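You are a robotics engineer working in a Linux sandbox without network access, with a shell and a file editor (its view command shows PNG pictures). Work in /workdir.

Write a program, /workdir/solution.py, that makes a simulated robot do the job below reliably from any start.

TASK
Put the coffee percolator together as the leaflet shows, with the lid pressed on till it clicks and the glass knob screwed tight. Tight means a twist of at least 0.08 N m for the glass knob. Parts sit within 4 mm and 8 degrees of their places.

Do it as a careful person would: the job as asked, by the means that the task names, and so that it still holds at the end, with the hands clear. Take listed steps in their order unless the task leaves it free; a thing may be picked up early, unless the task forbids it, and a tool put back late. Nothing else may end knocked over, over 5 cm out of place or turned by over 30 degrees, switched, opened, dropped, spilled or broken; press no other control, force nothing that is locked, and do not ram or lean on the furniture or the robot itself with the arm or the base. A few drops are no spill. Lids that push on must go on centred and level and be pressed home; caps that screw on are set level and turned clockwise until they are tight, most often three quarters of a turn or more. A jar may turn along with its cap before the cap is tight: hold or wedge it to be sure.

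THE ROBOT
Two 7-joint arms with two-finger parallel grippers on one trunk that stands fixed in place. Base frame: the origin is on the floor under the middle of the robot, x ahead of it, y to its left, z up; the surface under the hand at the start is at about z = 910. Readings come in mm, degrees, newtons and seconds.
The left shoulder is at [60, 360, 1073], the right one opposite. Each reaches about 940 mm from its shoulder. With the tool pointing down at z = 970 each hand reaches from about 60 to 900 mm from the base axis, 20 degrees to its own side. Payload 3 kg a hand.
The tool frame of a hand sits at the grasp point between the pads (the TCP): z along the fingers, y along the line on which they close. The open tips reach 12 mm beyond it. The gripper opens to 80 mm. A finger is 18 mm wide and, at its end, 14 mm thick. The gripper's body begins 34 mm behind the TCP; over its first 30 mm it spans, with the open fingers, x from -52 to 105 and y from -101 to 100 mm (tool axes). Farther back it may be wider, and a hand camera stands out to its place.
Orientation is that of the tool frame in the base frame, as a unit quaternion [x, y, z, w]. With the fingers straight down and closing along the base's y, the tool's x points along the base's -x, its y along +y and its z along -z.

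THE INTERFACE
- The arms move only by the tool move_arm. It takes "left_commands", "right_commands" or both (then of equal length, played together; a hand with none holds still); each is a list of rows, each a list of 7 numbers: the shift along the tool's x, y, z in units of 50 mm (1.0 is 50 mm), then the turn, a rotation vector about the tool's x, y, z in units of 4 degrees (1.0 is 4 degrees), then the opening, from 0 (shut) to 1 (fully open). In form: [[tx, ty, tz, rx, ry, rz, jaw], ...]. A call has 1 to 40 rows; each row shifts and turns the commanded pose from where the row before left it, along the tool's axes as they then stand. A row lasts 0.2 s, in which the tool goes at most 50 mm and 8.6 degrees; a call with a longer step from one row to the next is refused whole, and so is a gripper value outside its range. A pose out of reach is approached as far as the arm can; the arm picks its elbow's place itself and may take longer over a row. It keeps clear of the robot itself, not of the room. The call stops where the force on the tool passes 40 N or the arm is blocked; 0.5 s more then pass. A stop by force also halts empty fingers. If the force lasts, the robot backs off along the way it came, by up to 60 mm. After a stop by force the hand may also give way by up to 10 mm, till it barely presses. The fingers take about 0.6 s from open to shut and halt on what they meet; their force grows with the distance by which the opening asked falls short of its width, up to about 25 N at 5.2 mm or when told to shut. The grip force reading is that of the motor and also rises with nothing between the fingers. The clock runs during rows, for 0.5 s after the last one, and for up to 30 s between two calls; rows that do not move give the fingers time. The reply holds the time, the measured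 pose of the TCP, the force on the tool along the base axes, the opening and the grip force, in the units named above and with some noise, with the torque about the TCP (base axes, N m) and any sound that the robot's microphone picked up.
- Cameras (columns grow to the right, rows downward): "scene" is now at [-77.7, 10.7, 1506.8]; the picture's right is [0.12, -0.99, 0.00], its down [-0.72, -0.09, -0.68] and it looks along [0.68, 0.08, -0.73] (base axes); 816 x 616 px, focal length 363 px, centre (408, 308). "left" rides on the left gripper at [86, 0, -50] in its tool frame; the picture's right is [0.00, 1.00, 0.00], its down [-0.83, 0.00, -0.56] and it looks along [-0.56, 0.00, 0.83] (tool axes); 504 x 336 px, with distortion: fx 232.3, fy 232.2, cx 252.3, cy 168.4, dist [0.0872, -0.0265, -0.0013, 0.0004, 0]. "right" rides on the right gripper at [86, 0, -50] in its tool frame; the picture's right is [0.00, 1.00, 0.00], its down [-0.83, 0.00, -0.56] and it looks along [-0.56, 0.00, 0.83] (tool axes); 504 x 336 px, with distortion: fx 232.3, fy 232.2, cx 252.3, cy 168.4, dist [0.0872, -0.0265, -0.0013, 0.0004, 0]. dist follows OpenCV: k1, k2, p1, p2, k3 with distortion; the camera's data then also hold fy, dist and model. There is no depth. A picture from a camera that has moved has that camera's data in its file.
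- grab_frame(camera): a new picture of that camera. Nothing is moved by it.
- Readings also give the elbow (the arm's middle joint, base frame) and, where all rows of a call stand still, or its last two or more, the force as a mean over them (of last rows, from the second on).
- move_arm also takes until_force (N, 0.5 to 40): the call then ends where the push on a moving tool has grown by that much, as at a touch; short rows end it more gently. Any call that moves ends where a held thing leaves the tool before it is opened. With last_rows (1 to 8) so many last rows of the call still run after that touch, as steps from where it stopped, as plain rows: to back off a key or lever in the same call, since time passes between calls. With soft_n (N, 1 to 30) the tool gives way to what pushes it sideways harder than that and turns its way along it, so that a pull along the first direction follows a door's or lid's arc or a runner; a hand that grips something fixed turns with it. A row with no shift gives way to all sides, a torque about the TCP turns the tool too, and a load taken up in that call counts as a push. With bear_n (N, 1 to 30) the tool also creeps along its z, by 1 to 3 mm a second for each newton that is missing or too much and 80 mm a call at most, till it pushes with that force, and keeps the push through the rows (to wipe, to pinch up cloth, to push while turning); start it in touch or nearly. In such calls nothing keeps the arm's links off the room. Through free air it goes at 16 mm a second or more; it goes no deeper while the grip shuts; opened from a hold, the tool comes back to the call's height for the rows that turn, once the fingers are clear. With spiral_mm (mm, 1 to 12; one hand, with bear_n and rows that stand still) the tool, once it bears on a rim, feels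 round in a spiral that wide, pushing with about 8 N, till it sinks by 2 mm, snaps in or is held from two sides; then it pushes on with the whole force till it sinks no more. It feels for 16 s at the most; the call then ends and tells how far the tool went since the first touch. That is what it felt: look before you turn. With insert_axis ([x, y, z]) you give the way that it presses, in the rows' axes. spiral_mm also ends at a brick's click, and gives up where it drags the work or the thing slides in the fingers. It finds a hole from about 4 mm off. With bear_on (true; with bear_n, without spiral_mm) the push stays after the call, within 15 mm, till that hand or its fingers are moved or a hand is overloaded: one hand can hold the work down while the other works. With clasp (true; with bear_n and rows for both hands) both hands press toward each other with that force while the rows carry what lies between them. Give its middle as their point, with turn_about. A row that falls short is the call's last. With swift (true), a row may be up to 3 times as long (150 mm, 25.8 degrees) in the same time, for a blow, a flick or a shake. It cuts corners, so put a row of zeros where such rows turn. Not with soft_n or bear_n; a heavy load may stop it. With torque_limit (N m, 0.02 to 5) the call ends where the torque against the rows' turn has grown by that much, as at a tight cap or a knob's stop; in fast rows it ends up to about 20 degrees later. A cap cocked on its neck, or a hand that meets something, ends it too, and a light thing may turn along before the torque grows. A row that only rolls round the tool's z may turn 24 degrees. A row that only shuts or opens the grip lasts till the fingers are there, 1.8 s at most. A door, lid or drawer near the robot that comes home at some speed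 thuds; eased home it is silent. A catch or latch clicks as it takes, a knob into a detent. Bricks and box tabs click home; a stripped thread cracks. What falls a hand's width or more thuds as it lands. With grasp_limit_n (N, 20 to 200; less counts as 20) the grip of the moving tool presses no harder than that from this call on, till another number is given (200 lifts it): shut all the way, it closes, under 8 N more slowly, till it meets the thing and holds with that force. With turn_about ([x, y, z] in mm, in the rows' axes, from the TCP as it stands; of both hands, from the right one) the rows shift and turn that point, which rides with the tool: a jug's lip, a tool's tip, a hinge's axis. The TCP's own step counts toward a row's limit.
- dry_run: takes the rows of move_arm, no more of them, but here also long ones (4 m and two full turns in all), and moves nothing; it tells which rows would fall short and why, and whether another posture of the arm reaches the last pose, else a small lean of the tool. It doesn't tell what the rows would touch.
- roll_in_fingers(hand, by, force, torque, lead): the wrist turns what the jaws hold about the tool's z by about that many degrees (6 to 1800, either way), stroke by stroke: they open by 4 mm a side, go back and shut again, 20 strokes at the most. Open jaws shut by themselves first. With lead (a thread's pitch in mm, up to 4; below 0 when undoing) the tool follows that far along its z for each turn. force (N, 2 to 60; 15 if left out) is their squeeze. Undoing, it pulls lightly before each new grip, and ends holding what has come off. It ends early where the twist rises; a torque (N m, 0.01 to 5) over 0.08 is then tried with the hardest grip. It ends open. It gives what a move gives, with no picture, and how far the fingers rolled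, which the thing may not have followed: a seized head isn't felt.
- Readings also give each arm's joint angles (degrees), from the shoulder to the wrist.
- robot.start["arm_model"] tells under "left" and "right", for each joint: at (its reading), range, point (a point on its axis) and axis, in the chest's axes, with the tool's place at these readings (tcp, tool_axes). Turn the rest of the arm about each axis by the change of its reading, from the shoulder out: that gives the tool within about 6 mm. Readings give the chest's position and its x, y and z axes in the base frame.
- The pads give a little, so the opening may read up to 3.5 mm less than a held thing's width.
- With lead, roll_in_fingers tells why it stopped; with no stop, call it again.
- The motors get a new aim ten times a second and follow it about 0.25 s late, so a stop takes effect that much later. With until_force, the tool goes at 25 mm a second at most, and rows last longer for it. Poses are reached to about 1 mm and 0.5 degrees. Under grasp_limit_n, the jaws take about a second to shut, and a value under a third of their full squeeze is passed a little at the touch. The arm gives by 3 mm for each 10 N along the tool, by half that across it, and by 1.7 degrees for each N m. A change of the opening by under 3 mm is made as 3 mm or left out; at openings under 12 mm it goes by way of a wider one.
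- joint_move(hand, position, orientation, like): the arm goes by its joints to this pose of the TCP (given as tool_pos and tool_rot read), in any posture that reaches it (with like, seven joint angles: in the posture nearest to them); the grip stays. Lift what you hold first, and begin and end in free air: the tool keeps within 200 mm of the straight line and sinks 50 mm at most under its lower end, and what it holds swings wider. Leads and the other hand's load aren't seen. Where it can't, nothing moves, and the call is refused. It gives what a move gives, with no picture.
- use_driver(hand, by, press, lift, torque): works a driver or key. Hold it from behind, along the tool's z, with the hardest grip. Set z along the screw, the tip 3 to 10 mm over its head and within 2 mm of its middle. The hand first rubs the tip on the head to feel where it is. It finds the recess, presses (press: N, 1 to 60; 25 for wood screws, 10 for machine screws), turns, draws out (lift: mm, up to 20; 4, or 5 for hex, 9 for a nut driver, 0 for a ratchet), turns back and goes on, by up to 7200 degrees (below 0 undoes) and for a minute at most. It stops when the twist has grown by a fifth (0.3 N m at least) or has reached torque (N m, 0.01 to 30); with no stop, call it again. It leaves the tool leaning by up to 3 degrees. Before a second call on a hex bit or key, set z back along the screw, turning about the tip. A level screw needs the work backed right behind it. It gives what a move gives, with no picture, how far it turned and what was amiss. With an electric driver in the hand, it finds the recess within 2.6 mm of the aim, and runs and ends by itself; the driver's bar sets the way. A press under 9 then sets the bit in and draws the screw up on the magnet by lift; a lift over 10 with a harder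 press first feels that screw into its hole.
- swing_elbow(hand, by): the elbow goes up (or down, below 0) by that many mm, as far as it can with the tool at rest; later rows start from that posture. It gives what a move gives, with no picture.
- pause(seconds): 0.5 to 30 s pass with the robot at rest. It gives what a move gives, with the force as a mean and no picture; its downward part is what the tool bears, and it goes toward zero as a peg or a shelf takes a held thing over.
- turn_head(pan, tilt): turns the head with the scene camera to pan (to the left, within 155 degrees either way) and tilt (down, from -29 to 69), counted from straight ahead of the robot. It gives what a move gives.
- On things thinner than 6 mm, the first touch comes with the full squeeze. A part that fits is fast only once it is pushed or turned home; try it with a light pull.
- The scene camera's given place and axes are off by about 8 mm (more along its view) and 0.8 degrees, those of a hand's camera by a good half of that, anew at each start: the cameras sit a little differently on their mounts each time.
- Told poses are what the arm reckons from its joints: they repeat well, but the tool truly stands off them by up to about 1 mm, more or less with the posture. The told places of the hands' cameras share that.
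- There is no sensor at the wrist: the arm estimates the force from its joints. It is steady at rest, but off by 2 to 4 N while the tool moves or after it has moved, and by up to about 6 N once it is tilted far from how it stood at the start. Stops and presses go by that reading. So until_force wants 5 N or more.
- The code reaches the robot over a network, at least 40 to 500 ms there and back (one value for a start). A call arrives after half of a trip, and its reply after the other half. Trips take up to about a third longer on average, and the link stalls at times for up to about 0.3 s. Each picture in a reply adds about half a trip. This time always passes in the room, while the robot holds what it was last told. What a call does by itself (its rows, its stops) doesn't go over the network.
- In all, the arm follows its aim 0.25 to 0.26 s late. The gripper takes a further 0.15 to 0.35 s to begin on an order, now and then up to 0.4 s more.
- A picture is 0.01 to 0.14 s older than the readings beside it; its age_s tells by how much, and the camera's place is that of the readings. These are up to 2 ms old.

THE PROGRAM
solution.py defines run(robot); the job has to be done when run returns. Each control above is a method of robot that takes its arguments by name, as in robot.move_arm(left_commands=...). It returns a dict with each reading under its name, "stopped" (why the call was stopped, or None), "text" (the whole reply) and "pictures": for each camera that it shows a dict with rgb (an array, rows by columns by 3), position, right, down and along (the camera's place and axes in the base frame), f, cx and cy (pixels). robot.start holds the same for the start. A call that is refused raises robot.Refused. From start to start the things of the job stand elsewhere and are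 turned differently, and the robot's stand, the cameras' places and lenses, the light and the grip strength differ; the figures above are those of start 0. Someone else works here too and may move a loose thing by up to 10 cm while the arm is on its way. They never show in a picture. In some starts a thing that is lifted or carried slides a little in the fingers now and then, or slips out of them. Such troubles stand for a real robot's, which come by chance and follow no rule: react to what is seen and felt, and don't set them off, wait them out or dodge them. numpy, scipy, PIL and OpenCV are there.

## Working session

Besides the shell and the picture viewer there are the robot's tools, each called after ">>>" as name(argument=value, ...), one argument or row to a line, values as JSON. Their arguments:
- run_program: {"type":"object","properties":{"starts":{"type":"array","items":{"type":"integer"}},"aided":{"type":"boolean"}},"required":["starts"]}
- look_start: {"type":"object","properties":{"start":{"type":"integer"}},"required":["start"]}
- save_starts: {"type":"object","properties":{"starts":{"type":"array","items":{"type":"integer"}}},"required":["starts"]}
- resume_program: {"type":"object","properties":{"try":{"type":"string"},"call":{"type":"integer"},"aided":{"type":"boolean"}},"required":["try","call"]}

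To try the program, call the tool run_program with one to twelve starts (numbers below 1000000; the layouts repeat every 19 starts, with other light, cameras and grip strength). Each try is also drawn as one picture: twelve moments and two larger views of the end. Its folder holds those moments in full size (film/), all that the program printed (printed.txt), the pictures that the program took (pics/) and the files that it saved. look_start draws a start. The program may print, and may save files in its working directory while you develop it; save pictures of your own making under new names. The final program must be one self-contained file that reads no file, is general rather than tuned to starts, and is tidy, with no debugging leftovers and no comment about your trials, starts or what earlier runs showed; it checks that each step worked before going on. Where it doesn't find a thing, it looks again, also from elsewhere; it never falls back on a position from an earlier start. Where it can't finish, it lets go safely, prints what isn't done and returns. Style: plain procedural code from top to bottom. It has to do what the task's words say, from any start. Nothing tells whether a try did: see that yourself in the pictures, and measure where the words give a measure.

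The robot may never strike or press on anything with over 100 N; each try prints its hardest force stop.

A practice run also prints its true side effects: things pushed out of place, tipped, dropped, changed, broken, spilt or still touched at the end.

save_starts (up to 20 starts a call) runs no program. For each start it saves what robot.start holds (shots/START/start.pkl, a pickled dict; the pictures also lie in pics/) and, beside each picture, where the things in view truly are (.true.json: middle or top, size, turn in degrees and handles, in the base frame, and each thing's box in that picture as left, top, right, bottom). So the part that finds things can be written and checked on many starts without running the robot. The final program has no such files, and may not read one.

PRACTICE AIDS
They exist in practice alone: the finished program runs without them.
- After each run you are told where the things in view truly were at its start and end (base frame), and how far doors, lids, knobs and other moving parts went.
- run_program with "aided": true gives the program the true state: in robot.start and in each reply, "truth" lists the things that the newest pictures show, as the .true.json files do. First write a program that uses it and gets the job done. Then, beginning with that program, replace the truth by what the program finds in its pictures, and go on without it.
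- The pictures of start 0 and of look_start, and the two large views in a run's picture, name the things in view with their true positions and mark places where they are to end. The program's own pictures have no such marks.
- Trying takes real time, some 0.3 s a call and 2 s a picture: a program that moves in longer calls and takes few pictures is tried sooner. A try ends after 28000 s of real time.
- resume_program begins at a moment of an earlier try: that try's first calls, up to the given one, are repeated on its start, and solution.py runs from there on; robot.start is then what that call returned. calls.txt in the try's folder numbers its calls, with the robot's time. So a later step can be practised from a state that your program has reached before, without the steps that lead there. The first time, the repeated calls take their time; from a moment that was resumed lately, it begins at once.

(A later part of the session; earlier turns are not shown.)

View /workdir/view/a.png

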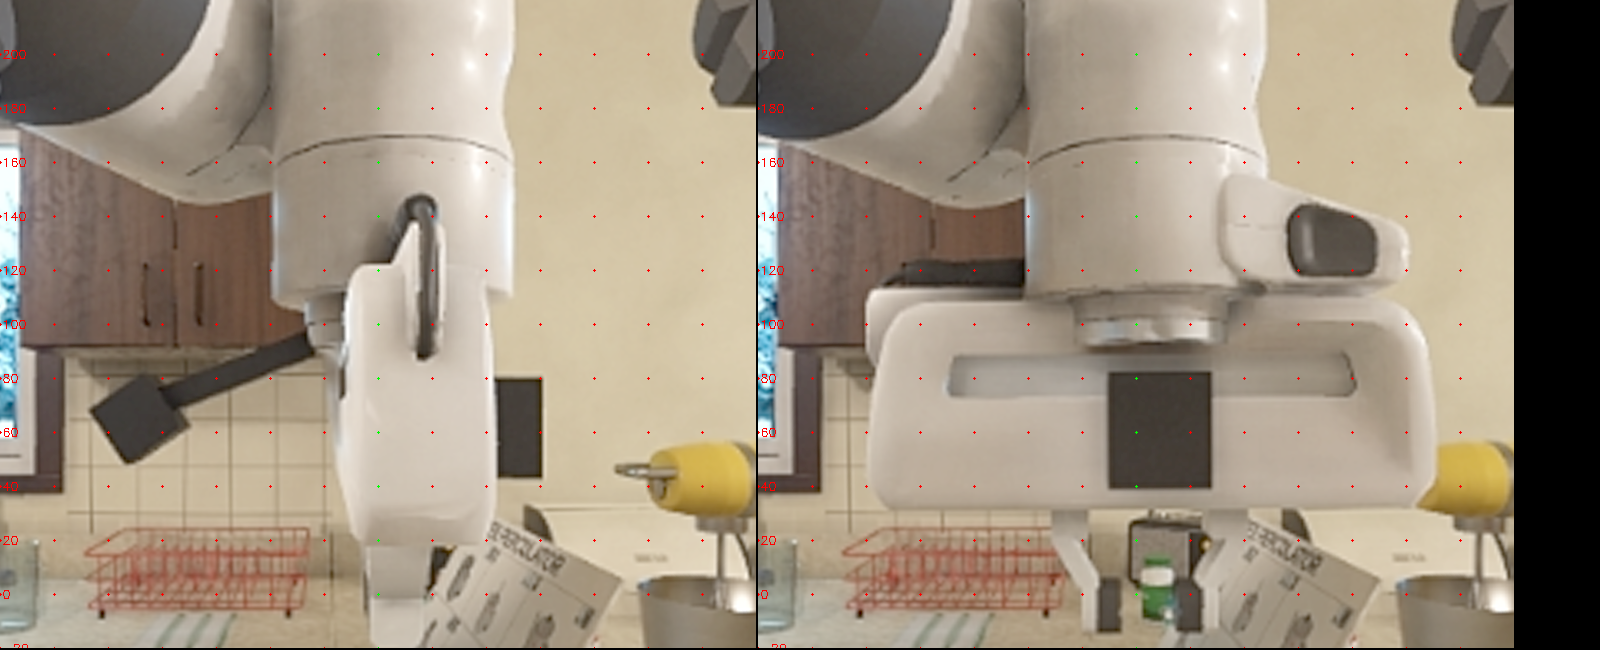

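```bash
cd /workdir && ls -la . dev tools view runs shots/0 shots/0/pics && cat dev/lib1.py && cat dev/cam.py
```

```text
.:
total 44
drwxr-xr-x  9 agent agent 4096 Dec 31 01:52 .
drwxr-xr-x 22 root  root  4096 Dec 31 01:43 ..
drwxr-xr-x  2 agent agent 4096 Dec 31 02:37 dev
drwxr-xr-x  2 agent agent 4096 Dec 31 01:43 pics
drwxr-xr-x 11 agent agent 4096 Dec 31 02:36 runs
drwxr-xr-x 21 agent agent 4096 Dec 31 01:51 shots
-rw-r--r--  1 agent agent 4695 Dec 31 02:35 solution.py
drwxr-xr-x  3 agent agent 4096 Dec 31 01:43 start0
drwxr-xr-x  2 agent agent 4096 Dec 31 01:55 tools
drwxr-xr-x  2 agent agent 4096 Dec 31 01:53 view

dev:
total 72
drwxr-xr-x 2 agent agent 4096 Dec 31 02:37 .
drwxr-xr-x 9 agent agent 4096 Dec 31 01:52 ..
-rw-r--r-- 1 agent agent 4455 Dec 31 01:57 cam.py
-rw-r--r-- 1 agent agent  540 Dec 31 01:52 e1.py
-rw-r--r-- 1 agent agent 1785 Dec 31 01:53 e2.py
-rw-r--r-- 1 agent agent 1853 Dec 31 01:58 e3.py
-rw-r--r-- 1 agent agent 3378 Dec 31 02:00 e4.py
-rw-r--r-- 1 agent agent 1358 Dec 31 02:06 e5.py
-rw-r--r-- 1 agent agent 1268 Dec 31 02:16 e6.py
-rw-r--r-- 1 agent agent  833 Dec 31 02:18 e7.py
-rw-r--r-- 1 agent agent 1030 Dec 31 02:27 e8.py
-rw-r--r-- 1 agent agent 2137 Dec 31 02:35 e9.py
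-rw-r--r-- 1 agent agent 1833 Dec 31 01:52 lib0.py
-rw-r--r-- 1 agent agent 2558 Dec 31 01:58 lib1.py
-rw-r--r-- 1 agent agent  275 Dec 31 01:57 t1.py
-rw-r--r-- 1 agent agent 2005 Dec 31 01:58 t2.py
-rw-r--r-- 1 agent agent  749 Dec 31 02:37 t3.py

runs:
total 44
drwxr-xr-x 11 agent agent 4096 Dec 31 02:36 .
drwxr-xr-x  9 agent agent 4096 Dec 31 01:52 ..
drwxr-xr-x  4 agent agent 4096 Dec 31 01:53 002_start0
drwxr-xr-x  4 agent agent 4096 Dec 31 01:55 003_start0
drwxr-xr-x  4 agent agent 4096 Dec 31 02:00 004_start0
drwxr-xr-x  4 agent agent 4096 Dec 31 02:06 005_start0
drwxr-xr-x  4 agent agent 4096 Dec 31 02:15 006_start0
drwxr-xr-x  4 agent agent 4096 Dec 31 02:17 007_start0
drwxr-xr-x  4 agent agent 4096 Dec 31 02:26 008_start0
drwxr-xr-x  4 agent agent 4096 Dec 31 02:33 009_start0
drwxr-xr-x  4 agent agent 4096 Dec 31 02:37 010_start0

shots/0:
total 2484
drwxr-xr-x  3 agent agent    4096 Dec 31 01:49 .
drwxr-xr-x 21 agent agent    4096 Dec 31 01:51 ..
drwxr-xr-x  2 agent agent    4096 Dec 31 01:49 pics
-rw-r--r--  1 agent agent 2529006 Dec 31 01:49 start.pkl

shots/0/pics:
total 1296
drwxr-xr-x 2 agent agent   4096 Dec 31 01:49 .
drwxr-xr-x 3 agent agent   4096 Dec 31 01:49 ..
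-rw-r--r-- 1 agent agent    273 Jan  1  1970 000_left.json
-rw-r--r-- 1 agent agent 233453 Jan  1  1970 000_left.png
-rw-r--r-- 1 agent agent   3543 Jan  1  1970 000_left.true.json
-rw-r--r-- 1 agent agent    272 Jan  1  1970 000_right.json
-rw-r--r-- 1 agent agent 259594 Jan  1  1970 000_right.png
-rw-r--r-- 1 agent agent   3513 Jan  1  1970 000_right.true.json
-rw-r--r-- 1 agent agent    194 Jan  1  1970 000_scene.json
-rw-r--r-- 1 agent agent 797778 Jan  1  1970 000_scene.png
-rw-r--r-- 1 agent agent   3550 Jan  1  1970 000_scene.true.json

tools:
total 16
drwxr-xr-x 2 agent agent 4096 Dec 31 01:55 .
drwxr-xr-x 9 agent agent 4096 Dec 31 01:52 ..
-rw-r--r-- 1 agent agent  524 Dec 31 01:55 mont.py
-rw-r--r-- 1 agent agent  850 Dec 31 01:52 tab.py

view:
total 11708
drwxr-xr-x 2 agent agent    4096 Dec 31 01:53 .
drwxr-xr-x 9 agent agent    4096 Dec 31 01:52 ..
-rw-r--r-- 1 agent agent 1045292 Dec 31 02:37 a.png
-rw-r--r-- 1 agent agent 2340534 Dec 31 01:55 b.png
-rw-r--r-- 1 agent agent 2707110 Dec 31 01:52 m0.png
-rw-r--r-- 1 agent agent 2823176 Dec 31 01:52 m12.png
-rw-r--r-- 1 agent agent  435595 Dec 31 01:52 m18.png
-rw-r--r-- 1 agent agent 2615976 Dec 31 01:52 m6.png
import numpy as np, cv2, pickle
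from scipy.spatial.transform import Rotation as Rot
S={'n':0}
def note(r):
    S['r']=r
    return r
def pose(h):
    r=S['r']
    return np.array(r[h+'_tool_pos'],float), Rot.from_quat(r[h+'_tool_rot']).as_matrix()
def down(yaw=0,tilt=0,roll=0):
    return Rot.from_euler('z',yaw,degrees=True).as_matrix()@Rot.from_euler('y',-tilt,degrees=True).as_matrix()@Rot.from_euler('x',roll,degrees=True).as_matrix()@np.diag([-1.,1,-1])
def rows_to(p0,R0,p1,R1,jaw,step=40,turn=7.5):
    rv=Rot.from_matrix(R0.T@R1).as_rotvec()
    n=int(max(1,np.ceil(np.linalg.norm(p1-p0)/step),np.ceil(np.degrees(np.linalg.norm(rv))/turn)))
    rows=[]
    for i in range(n):
        R=R0@Rot.from_rotvec(rv*i/n).as_matrix()
        rows.append([float(v) for v in list(R.T@(p1-p0)/n/50)+list(np.degrees(rv)/n/4)+[jaw]])
    return rows
def show(tag,h,r):
    extra=[l for l in r['text'].split('\n') if not l.startswith(('time_s','left_','right_','chest','head','left joints','right joints'))]
    R=Rot.from_quat(r[h+'_tool_rot']).as_matrix()
    print(tag,h[0],r[h+'_tool_pos'],'lean',np.degrees(R[:2,2]).round(1),'F',r[h+'_contact_force'],'Tz',r[h+'_wrist_torque'][2],'w',r[h+'_grip_width'],r[h+'_gripper_force'],'t',r['time_s'],extra or '')
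def go(robot,h,p,R=None,jaw=None,step=40,still=1,**kw):
    p0,R0=pose(h)
    if R is None: R=R0
    if jaw is None: jaw=S.get('jaw'+h,1.0)
    S['jaw'+h]=jaw
    rows=rows_to(p0,R0,np.array(p,float),R,jaw,step)+[[0,0,0,0,0,0,jaw]]*still
    for i in range(0,len(rows),40):
        r=note(robot.move_arm(**{h+'_commands':rows[i:i+40]},**kw))
        if r['stopped']: break
    show('go '+str(np.round(p,1)),h,r)
    return r
def jaws(robot,h,mm,n=3,**kw):
    S['jaw'+h]=mm/80
    r=note(robot.move_arm(**{h+'_commands':[[0,0,0,0,0,0,mm/80]]*n},**kw)); show('jaws %g'%mm,h,r); return r
CAM=np.array([86.,0,-50])
NAMES=['percolator pot','pump stem','basket spring','coffee basket','spreader plate','percolator lid','glass knob']
T={}
def shot(robot,cam,name):
    r=robot.grab_frame(camera=cam)
    r['state']={k:v for k,v in S['r'].items() if k not in('pictures','truth','text')}
    name='%02d_%s'%(S['n'],name); S['n']+=1
    pickle.dump(r,open(name+'.pkl','wb'))
    cv2.imwrite(name+'.png',r['pictures'][cam]['rgb'][:,:,::-1])
    upd(r,name)
    return r
def upd(r,name=''):
    for x in r.get('truth',[]):
        if x['name'] in NAMES:
            k=x['name'].split()[-1]; v=x['centre']+[x['tilt'],x['yaw']]
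            if T.get(k)!=v: print('   truth',name,k,v,x['foot_top_z'])
            T[k]=v
import numpy as np, cv2, pickle
from scipy.spatial.transform import Rotation as Rot
from scipy.optimize import least_squares

def camera(pic, fix=np.zeros(6)):
    axes=np.array([pic['right'],pic['down'],pic['along']],float).T
    u,_,vt=np.linalg.svd(axes); axes=u@vt
    return np.array(pic['position'],float)+axes@fix[:3], axes@Rot.from_rotvec(np.radians(fix[3:])).as_matrix()
def project(pic,fix,P):
    c,A=camera(pic,fix)
    q=(np.asarray(P,float)-c)@A
    z=np.maximum(q[...,2],1e-3)
    x,y=q[...,0]/z,q[...,1]/z
    k1,k2,p1,p2,k3=pic.get('dist',np.zeros(5))
    r2=np.minimum(x*x+y*y,2.5)
    g=1+r2*(k1+r2*(k2+r2*k3))
    xd=x*g+2*p1*x*y+p2*(r2+2*x*x); yd=y*g+p1*(r2+2*y*y)+2*p2*x*y
    return np.stack([pic['f']*xd+pic['cx'],pic.get('fy',pic['f'])*yd+pic['cy']],-1)
def unit_rays(pic,uv):
    K=np.array([[pic['f'],0,pic['cx']],[0,pic.get('fy',pic['f']),pic['cy']],[0,0,1.]])
    n=cv2.undistortPointsIter(np.asarray(uv,float).reshape(-1,1,2),K,np.array(pic.get('dist',np.zeros(5)),float),None,None,(3,30,1e-9))[:,0]
    return np.c_[n,np.ones(len(n))]
def onplane(pic,fix,uv,z):
    c,A=camera(pic,fix); d=unit_rays(pic,uv)@A.T
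    return c+d*((z-c[2])/d[:,2])[:,None]
def ortho(pic,fix,x0,x1,y0,y1,z,res,img=None):
    xs=np.arange(x0,x1,res); ys=np.arange(y0,y1,res)
    P=np.stack(np.broadcast_arrays(xs[:,None],ys[None,:],z),-1)
    uv=project(pic,fix,P).astype(np.float32)
    if img is None: img=pic['rgb']
    h,w=img.shape[:2]
    ok=(uv[...,0]>1)&(uv[...,0]<w-2)&(uv[...,1]>1)&(uv[...,1]<h-2)
    return cv2.remap(img,uv[...,0],uv[...,1],cv2.INTER_CUBIC),ok,uv
def load(f):
    r=pickle.load(open(f,'rb')); return list(r['pictures'].values())[0]
def flat(img,res):
    g=np.log(cv2.cvtColor(img,cv2.COLOR_RGB2GRAY).astype(np.float32)+8)
    return cv2.GaussianBlur(g,(0,0),0.7/res)-cv2.GaussianBlur(g,(0,0),4/res)
def matches(pics,fix,z,box,res,reach,half=16):
    O=[]
    for p in pics:
        im,ok,uv=ortho(p,fix,*box,z,res)
        ok&=~((uv[...,1]>215)&((uv[...,0]<190)|(uv[...,0]>310)))
        c,A=camera(p,fix)
        xs=np.arange(box[0],box[1],res); ys=np.arange(box[2],box[3],res)
        ok&=np.hypot(xs[:,None]-c[0],ys[None]-c[1])<1.4*(c[2]-z)
        O.append((flat(im,res),cv2.erode(ok.astype(np.uint8),np.ones((2*half+1,2*half+1),np.uint8),borderValue=0)>0))
    out=[]
    m=half+reach
    for a in range(len(pics)):
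        for b in range(a+1,len(pics)):
            A,B=O[a][0],O[b][0]; ok=O[a][1]&O[b][1]
            pa,pb=[],[]
            for i in range(m,A.shape[0]-m,half):
                for j in range(m,A.shape[1]-m,half):
                    if not ok[i,j]: continue
                    s=cv2.matchTemplate(B[i-m:i+m+1,j-m:j+m+1],A[i-half:i+half+1,j-half:j+half+1],cv2.TM_CCOEFF_NORMED)
                    k,l=np.unravel_index(s.argmax(),s.shape)
                    if s[k,l]<0.7 or not(0<k<2*reach and 0<l<2*reach): continue
                    ci=2*s[k,l]-s[k-1,l]-s[k+1,l]; cj=2*s[k,l]-s[k,l-1]-s[k,l+1]
                    if min(ci,cj)<0.02: continue
                    di=k-reach+0.5*(s[k+1,l]-s[k-1,l])/ci; dj=l-reach+0.5*(s[k,l+1]-s[k,l-1])/cj
                    pa.append([box[0]+i*res,box[2]+j*res,z]); pb.append([box[0]+(i+di)*res,box[2]+(j+dj)*res,z])
            if len(pa)>3: out.append((a,b,project(pics[a],fix,pa),project(pics[b],fix,pb)))
    return out
def calibrate(pics,box,res=1.0,z=910.,freez=True,verbose=True):
    fix=np.zeros(6)
    for reach in (14,5,3):
        M=matches(pics,fix,z,box,res,reach)
        M=[(a,b,unit_rays(pics[a],ua),unit_rays(pics[b],ub)) for a,b,ua,ub in M]
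        def resid(x):
            C=[camera(p,x[:6]) for p in pics]; out=[]
            for a,b,ra,rb in M:
                da=ra@C[a][1].T; db=rb@C[b][1].T
                out.append(((C[a][0]+da*((x[6]-C[a][0][2])/da[:,2])[:,None])-(C[b][0]+db*((x[6]-C[b][0][2])/db[:,2])[:,None]))[:,:2].ravel())
            return np.r_[np.concatenate(out),x[:3]/20,x[3:6]/2,(x[6]-910)*(0.1 if freez else 100)]
        x=np.r_[fix,z]
        for sc in ((3,1,0.4) if reach>10 else (0.4,)): x=least_squares(resid,x,loss='cauchy',f_scale=sc).x
        fix,z=x[:6],x[6]
        r=resid(x)[:-7]
        if verbose: print(len(r)//2,'median',np.median(np.abs(r)).round(3),np.round(x,2))
    if verbose:
        k=0
        for a,b,ra,rb in M:
            q=r[k:k+2*len(ra)].reshape(-1,2); k+=2*len(ra); print('  ',a,b,len(ra),np.median(q,0).round(2),np.median(abs(q-np.median(q,0))).round(2))
    return fix,z
```

```bash
cd /workdir && cat tools/tab.py && cat tools/mont.py && cat dev/t2.py && python tools/tab.py 2>&1 | head -80
```

```text
import json,pickle,sys,glob,os
names=['percolator pot','pump stem','basket spring','coffee basket','spreader plate','percolator lid','glass knob','percolator leaflet']
starts=[int(a) for a in sys.argv[1:]] or range(19)
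for s in starts:
    d={}
    for c in ['scene','left','right']:
        for t in json.load(open(f'shots/{s}/pics/000_{c}.true.json'))['things']:
            d.setdefault(t['name'],t)
    st=pickle.load(open(f'shots/{s}/start.pkl','rb'))
    print('== start',s, st['left_tool_pos'],st['right_tool_pos'],st['head pan, tilt'], st['chest position'])
    for n in names:
        t=d.get(n)
        if t: print('  %-20s'%n,t['centre'],t['size'],t['yaw'],t['tilt'],t['foot_top_z'],t.get('handles',''))
        else: print('  ',n,'MISSING')
    print('   others:',[ (n,d[n]['centre']) for n in d if n not in names and 'lid of' not in n])
import sys
from PIL import Image, ImageDraw
out=sys.argv[1]; cols=int(sys.argv[2]); sc=float(sys.argv[3]); fs=sys.argv[4:]
ims=[Image.open(f).convert('RGB') for f in fs]
w=int(max(i.width for i in ims)*sc); h=int(max(i.height for i in ims)*sc)
W=Image.new('RGB',(w*cols,h*((len(ims)+cols-1)//cols)))
for k,(i,f) in enumerate(zip(ims,fs)):
    i=i.resize((int(i.width*sc),int(i.height*sc)),Image.LANCZOS)
    ImageDraw.Draw(i).text((4,4),f.split('/')[-1],fill=(255,255,0))
    W.paste(i,((k%cols)*w,(k//cols)*h))
W.save(out)
from cam import *
d='../runs/003_start0/'
FL=np.array([7.24,1.97,-7.38,.27,-.06,-.04]); FR=np.array([0,-1.3,10.47,-.06,.12,-.55])
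def side(pic,fix,c,half,z0,z1,sc):
    cp,_=camera(pic,fix); v=np.array([c[0]-cp[0],c[1]-cp[1],0]); v/=np.linalg.norm(v); u=np.array([v[1],-v[0],0])
    a=np.arange(-half,half,1/sc); zs=np.arange(z1,z0,-1/sc)
    P=np.array([c[0],c[1],0])+a[None,:,None]*u+zs[:,None,None]*np.array([0,0,1])
    uv=project(pic,fix,P).astype(np.float32)
    im=cv2.remap(pic['rgb'],uv[...,0],uv[...,1],cv2.INTER_CUBIC)
    im=np.clip(255*(im/255.)**0.7,0,255).astype(np.uint8)
    for z in range(910,int(z1),10):
        y=int((z1-z)*sc); cv2.line(im,(0,y),(12,y),(255,0,0)); cv2.putText(im,str(z-910),(14,y+4),0,0.4,(255,0,0))
        for x in range(-half//10*10,half,10): cv2.circle(im,(int((x+half)*sc),y),1,(255,0,0),-1)
    return im
def top(pic,fix,c,half,z,sc):
    im,_,_=ortho(pic,fix,c[0]-half,c[0]+half,c[1]-half,c[1]+half,z,1/sc)
    im=np.clip(255*(im/255.)**0.6,0,255).astype(np.uint8)
    for x in range(-half//10*10,half,10):
        for y in range(-half//10*10,half,10): cv2.circle(im,(int((x+half)*sc),int((y+half)*sc)),1,(255,0,0) if x or y else (0,255,0),-1)
    return im
def sheet(ims,name,W=1600):
    x=y=h=0; C=np.zeros((3000,W,3),np.uint8)
    for im in ims:
        if x+im.shape[1]>W: x=0; y+=h; h=0
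        C[y:y+im.shape[0],x:x+im.shape[1]]=im; x+=im.shape[1]+2; h=max(h,im.shape[0]+2)
    cv2.imwrite('../view/'+name,C[:y+h,:,::-1])
if __name__=='__main__':
  L=lambda n:load(d+n+'.pkl')
  sheet([side(L('stem_c'),FL,(489,153),40,895,1050,5),side(L('plate_c'),FR,(489,153),40,895,1050,5),side(L('stem_c'),FL,(608,112),75,895,1050,5),
       side(L('plate_c'),FR,(465,24),40,895,945,6),side(L('knob_c'),FR,(526,-175),25,900,950,6),side(L('lid_c'),FR,(631,-68),60,900,950,6),
       side(L('basket_c'),FL,(492,276),40,900,965,5),side(L('spring_a'),FL,(600,417),20,900,940,8),top(L('basket_b'),FL,(492,276),40,955,5),top(L('plate_b'),FR,(465,24),20,926,8)],'a.png')
== start 0 [505.6, 345.6, 1203.4] [506.7, -129.2, 1291.3] [7.1, 46.8] [-0.2, -0.1, 1072.9]
  percolator pot       [608.0, 112.0, 977.0] [193.0, 108.0, 135.0] -87.0 0 [910.0, 1045.0] [[613.0, 24.0, 990.0]]
  pump stem            [489.0, 153.0, 976.0] [58.0, 58.0, 132.0] -97.0 0 [910.0, 1042.0] 
  basket spring        [600.0, 417.0, 918.0] [15.0, 15.0, 16.0] 87.0 0 [910.0, 926.0] 
  coffee basket        [558.0, 308.0, 933.0] [72.0, 72.0, 45.0] 37.0 0 [910.0, 955.0] 
  spreader plate       [465.0, 24.0, 918.0] [72.0, 72.0, 16.0] 37.0 0 [910.0, 926.0] [[465.0, 24.0, 920.0]]
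  percolator lid       [631.0, -68.0, 925.0] [102.0, 102.0, 31.0] -105.0 0 [910.0, 941.0] [[631.0, -68.0, 935.0]]
  glass knob           [526.0, -175.0, 925.0] [34.0, 34.0, 31.0] -79.0 0 [910.0, 941.0] 
  percolator leaflet   [580.0, 684.0, 1043.0] [420.0, 193.0, 265.0] -87.0 0 [910.0, 1175.0] 
   others: [('morning pill organizer', [750.0, 270.0, 922.0])]
== start 1 [518.9, 185.2, 1198.7] [513.4, -200.7, 1299.8] [3.5, 29.6] [0.0, -0.2, 1072.7]
  percolator pot       [650.0, 43.0, 977.0] [193.0, 108.0, 135.0] -17.0 0 [910.0, 1045.0] [[734.0, 17.0, 990.0]]
  pump stem            [721.0, 225.0, 976.0] [58.0, 58.0, 132.0] -26.0 0 [910.0, 1042.0] 
  basket spring        [612.0, 194.0, 918.0] [15.0, 15.0, 16.0] 174.0 0 [910.0, 926.0] 
  coffee basket        [589.0, 293.0, 933.0] [72.0, 72.0, 45.0] 40.0 0 [910.0, 955.0] 
  spreader plate       [693.0, -185.0, 918.0] [72.0, 72.0, 16.0] -123.0 0 [910.0, 926.0] [[693.0, -185.0, 920.0]]
  percolator lid       [620.0, -354.0, 925.0] [102.0, 102.0, 31.0] -175.0 0 [910.0, 941.0] [[620.0, -354.0, 935.0]]
  glass knob           [573.0, -150.0, 925.0] [34.0, 34.0, 31.0] 159.0 0 [910.0, 941.0] 
   percolator leaflet MISSING
   others: [('morning pill organizer', [800.0, 170.0, 922.0])]
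== start 2 [466.6, 353.0, 1249.4] [580.6, -136.1, 1259.4] [9.0, 26.3] [-0.2, 0.1, 1073.0]
  percolator pot       [765.0, 178.0, 977.0] [193.0, 108.0, 135.0] -90.0 0 [910.0, 1045.0] [[765.0, 90.0, 990.0]]
  pump stem            [800.0, 462.0, 976.0] [58.0, 58.0, 132.0] 83.0 0 [910.0, 1042.0] 
  basket spring        [687.0, 301.0, 918.0] [15.0, 15.0, 16.0] 98.0 0 [910.0, 926.0] 
  coffee basket        [685.0, 407.0, 933.0] [72.0, 72.0, 45.0] 9.0 0 [910.0, 955.0] 
  spreader plate       [709.0, -5.0, 918.0] [72.0, 72.0, 16.0] 23.0 0 [910.0, 926.0] [[709.0, -5.0, 920.0]]
  percolator lid       [744.0, -164.0, 925.0] [102.0, 102.0, 31.0] -130.0 0 [910.0, 941.0] [[744.0, -164.0, 935.0]]
  glass knob           [812.0, 7.0, 925.0] [34.0, 34.0, 31.0] -42.0 0 [910.0, 941.0] 
   percolator leaflet MISSING
   others: []
== start 3 [629.2, 216.9, 1221.6] [566.6, -304.1, 1200.3] [1.7, 41.3] [0.0, 0.1, 1073.0]
  percolator pot       [634.0, -4.0, 977.0] [193.0, 108.0, 135.0] -102.0 0 [910.0, 1045.0] [[616.0, -89.0, 990.0]]
  pump stem            [544.0, 162.0, 976.0] [58.0, 58.0, 132.0] -34.0 0 [910.0, 1042.0] 
  basket spring        [498.0, 75.0, 918.0] [15.0, 15.0, 16.0] 40.0 0 [910.0, 926.0] 
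  coffee basket        [566.0, 296.0, 933.0] [72.0, 72.0, 45.0] 14.0 0 [910.0, 955.0] 
  spreader plate       [489.0, -53.0, 918.0] [72.0, 72.0, 16.0] -11.0 0 [910.0, 926.0] [[489.0, -53.0, 920.0]]
  percolator lid       [615.0, -227.0, 925.0] [102.0, 102.0, 31.0] 91.0 0 [910.0, 941.0] [[615.0, -227.0, 935.0]]
  glass knob           [486.0, -338.0, 925.0] [34.0, 34.0, 31.0] -23.0 0 [910.0, 941.0] 
   percolator leaflet MISSING
   others: [('morning pill organizer', [750.0, 170.0, 922.0]), ('orange half', [765.0, -350.0, 928.0])]
== start 4 [590.3, 343.8, 1196.6] [606.5, -197.2, 1267.9] [-3.1, 30.1] [0.2, 0.1, 1072.8]
  percolator pot       [785.0, 83.0, 977.0] [193.0, 108.0, 135.0] -90.0 0 [910.0, 1045.0] [[784.0, -5.0, 990.0]]
  pump stem            [821.0, 246.0, 976.0] [58.0, 58.0, 132.0] -111.0 0 [910.0, 1042.0] 
  basket spring        [782.0, 344.0, 918.0] [15.0, 15.0, 16.0] -113.0 0 [910.0, 926.0] 
  coffee basket        [677.0, 318.0, 933.0] [72.0, 72.0, 45.0] -142.0 0 [910.0, 955.0] 
  spreader plate       [658.0, 45.0, 918.0] [72.0, 72.0, 16.0] 76.0 0 [910.0, 926.0] [[658.0, 45.0, 920.0]]
  percolator lid       [775.0, -253.0, 925.0] [102.0, 102.0, 31.0] -137.0 0 [910.0, 941.0] [[775.0, -253.0, 935.0]]
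  glass knob           [731.0, -133.0, 925.0] [34.0, 34.0, 31.0] 146.0 0 [910.0, 941.0] 
  percolator leaflet   [740.0, 648.0, 1043.0] [420.0, 193.0, 265.0] -91.0 0 [910.0, 1175.0] 
   others: [('morning pill organizer', [900.0, 220.0, 922.0]), ('teaspoon', [900.0, 501.0, 914.0])]
== start 5 [509.5, 333.3, 1191.3] [631.3, -166.3, 1192.9] [3.6, 40.7] [0.0, -0.1, 1073.0]
  percolator pot       [615.0, 116.0, 977.0] [193.0, 108.0, 135.0] -90.0 0 [910.0, 1045.0] [[615.0, 28.0, 990.0]]
  pump stem            [496.0, 243.0, 976.0] [58.0, 58.0, 132.0] 87.0 0 [910.0, 1042.0] 
  basket spring        [614.0, -44.0, 918.0] [15.0, 15.0, 16.0] -161.0 0 [910.0, 926.0] 
  coffee basket        [668.0, 319.0, 933.0] [72.0, 72.0, 45.0] 8.0 0 [910.0, 955.0] 
  spreader plate       [502.0, -37.0, 918.0] [72.0, 72.0, 16.0] 84.0 0 [910.0, 926.0] [[502.0, -37.0, 920.0]]
  percolator lid       [610.0, -171.0, 925.0] [102.0, 102.0, 31.0] -112.0 0 [910.0, 941.0] [[610.0, -171.0, 935.0]]
  glass knob           [499.0, 131.0, 925.0] [34.0, 34.0, 31.0] 29.0 0 [910.0, 941.0] 
   percolator leaflet MISSING
   others: [('orange half', [765.0, -250.0, 928.0]), ('probe thermometer', [740.0, -75.0, 920.0]), ('thermometer button', [740.0, 14.0, 933.0])]
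== start 6 [631.4, 288.6, 1242.4] [603.9, -290.3, 1233.8] [-4.4, 37.3] [-0.1, 0.2, 1072.9]
  percolator pot       [716.0, -52.0, 977.0] [193.0, 108.0, 135.0] -93.0 0 [910.0, 1045.0] [[712.0, -139.0, 990.0]]
  pump stem            [762.0, 120.0, 976.0] [58.0, 58.0, 132.0] -119.0 0 [910.0, 1042.0] 
  basket spring        [661.0, 286.0, 918.0] [15.0, 15.0, 16.0] -40.0 0 [910.0, 926.0] 
  coffee basket        [643.0, 199.0, 933.0] [72.0, 72.0, 45.0] -96.0 0 [910.0, 955.0] 
  spreader plate       [591.0, -104.0, 918.0] [72.0, 72.0, 16.0] 126.0 0 [910.0, 926.0] [[591.0, -104.0, 920.0]]
  percolator lid       [730.0, -334.0, 925.0] [102.0, 102.0, 31.0] 19.0 0 [910.0, 941.0] [[730.0, -334.0, 935.0]]
  glass knob           [768.0, -235.0, 925.0] [34.0, 34.0, 31.0] -84.0 0 [910.0, 941.0] 
  percolator leaflet   [659.0, 607.0, 1043.0] [420.0, 193.0, 265.0] -90.0 0 [910.0, 1175.0] 
   others: [('teaspoon', [850.0, 401.0, 914.0]), ('probe thermometer', [840.0, -225.0, 920.0]), ('thermometer button', [840.0, -136.0, 933.0]), ('orange half', [865.0, -400.0, 928.0])]
== start 7 [626.8, 245.8, 1237.1] [631.4, -227.1, 1234.2] [10.7, 38.4] [0.0, 0.2, 1073.0]
  percolator pot       [633.0, 160.0, 977.0] [193.0, 108.0, 135.0] 145.0 0 [910.0, 1045.0] [[561.0, 210.0, 990.0]]
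  pump stem            [711.0, 424.0, 976.0] [58.0, 58.0, 132.0] -116.0 0 [910.0, 1042.0] 
  basket spring        [667.0, 11.0, 918.0] [15.0, 15.0, 16.0] 94.0 0 [910.0, 926.0] 
  coffee basket        [563.0, 464.0, 933.0] [72.0, 72.0, 45.0] -84.0 0 [910.0, 955.0] 
  spreader plate       [565.0, -5.0, 918.0] [72.0, 72.0, 16.0] -154.0 0 [910.0, 926.0] [[565.0, -5.0, 920.0]]
  percolator lid       [688.0, -161.0, 925.0] [102.0, 102.0, 31.0] 114.0 0 [910.0, 941.0] [[688.0, -161.0, 935.0]]
  glass knob           [554.0, -175.0, 925.0] [34.0, 34.0, 31.0] -110.0 0 [910.0, 941.0] 
   percolator leaflet MISSING
   others: [('orange half', [815.0, -200.0, 928.0]), ('morning pill organizer', [800.0, 320.0, 922.0])]
```

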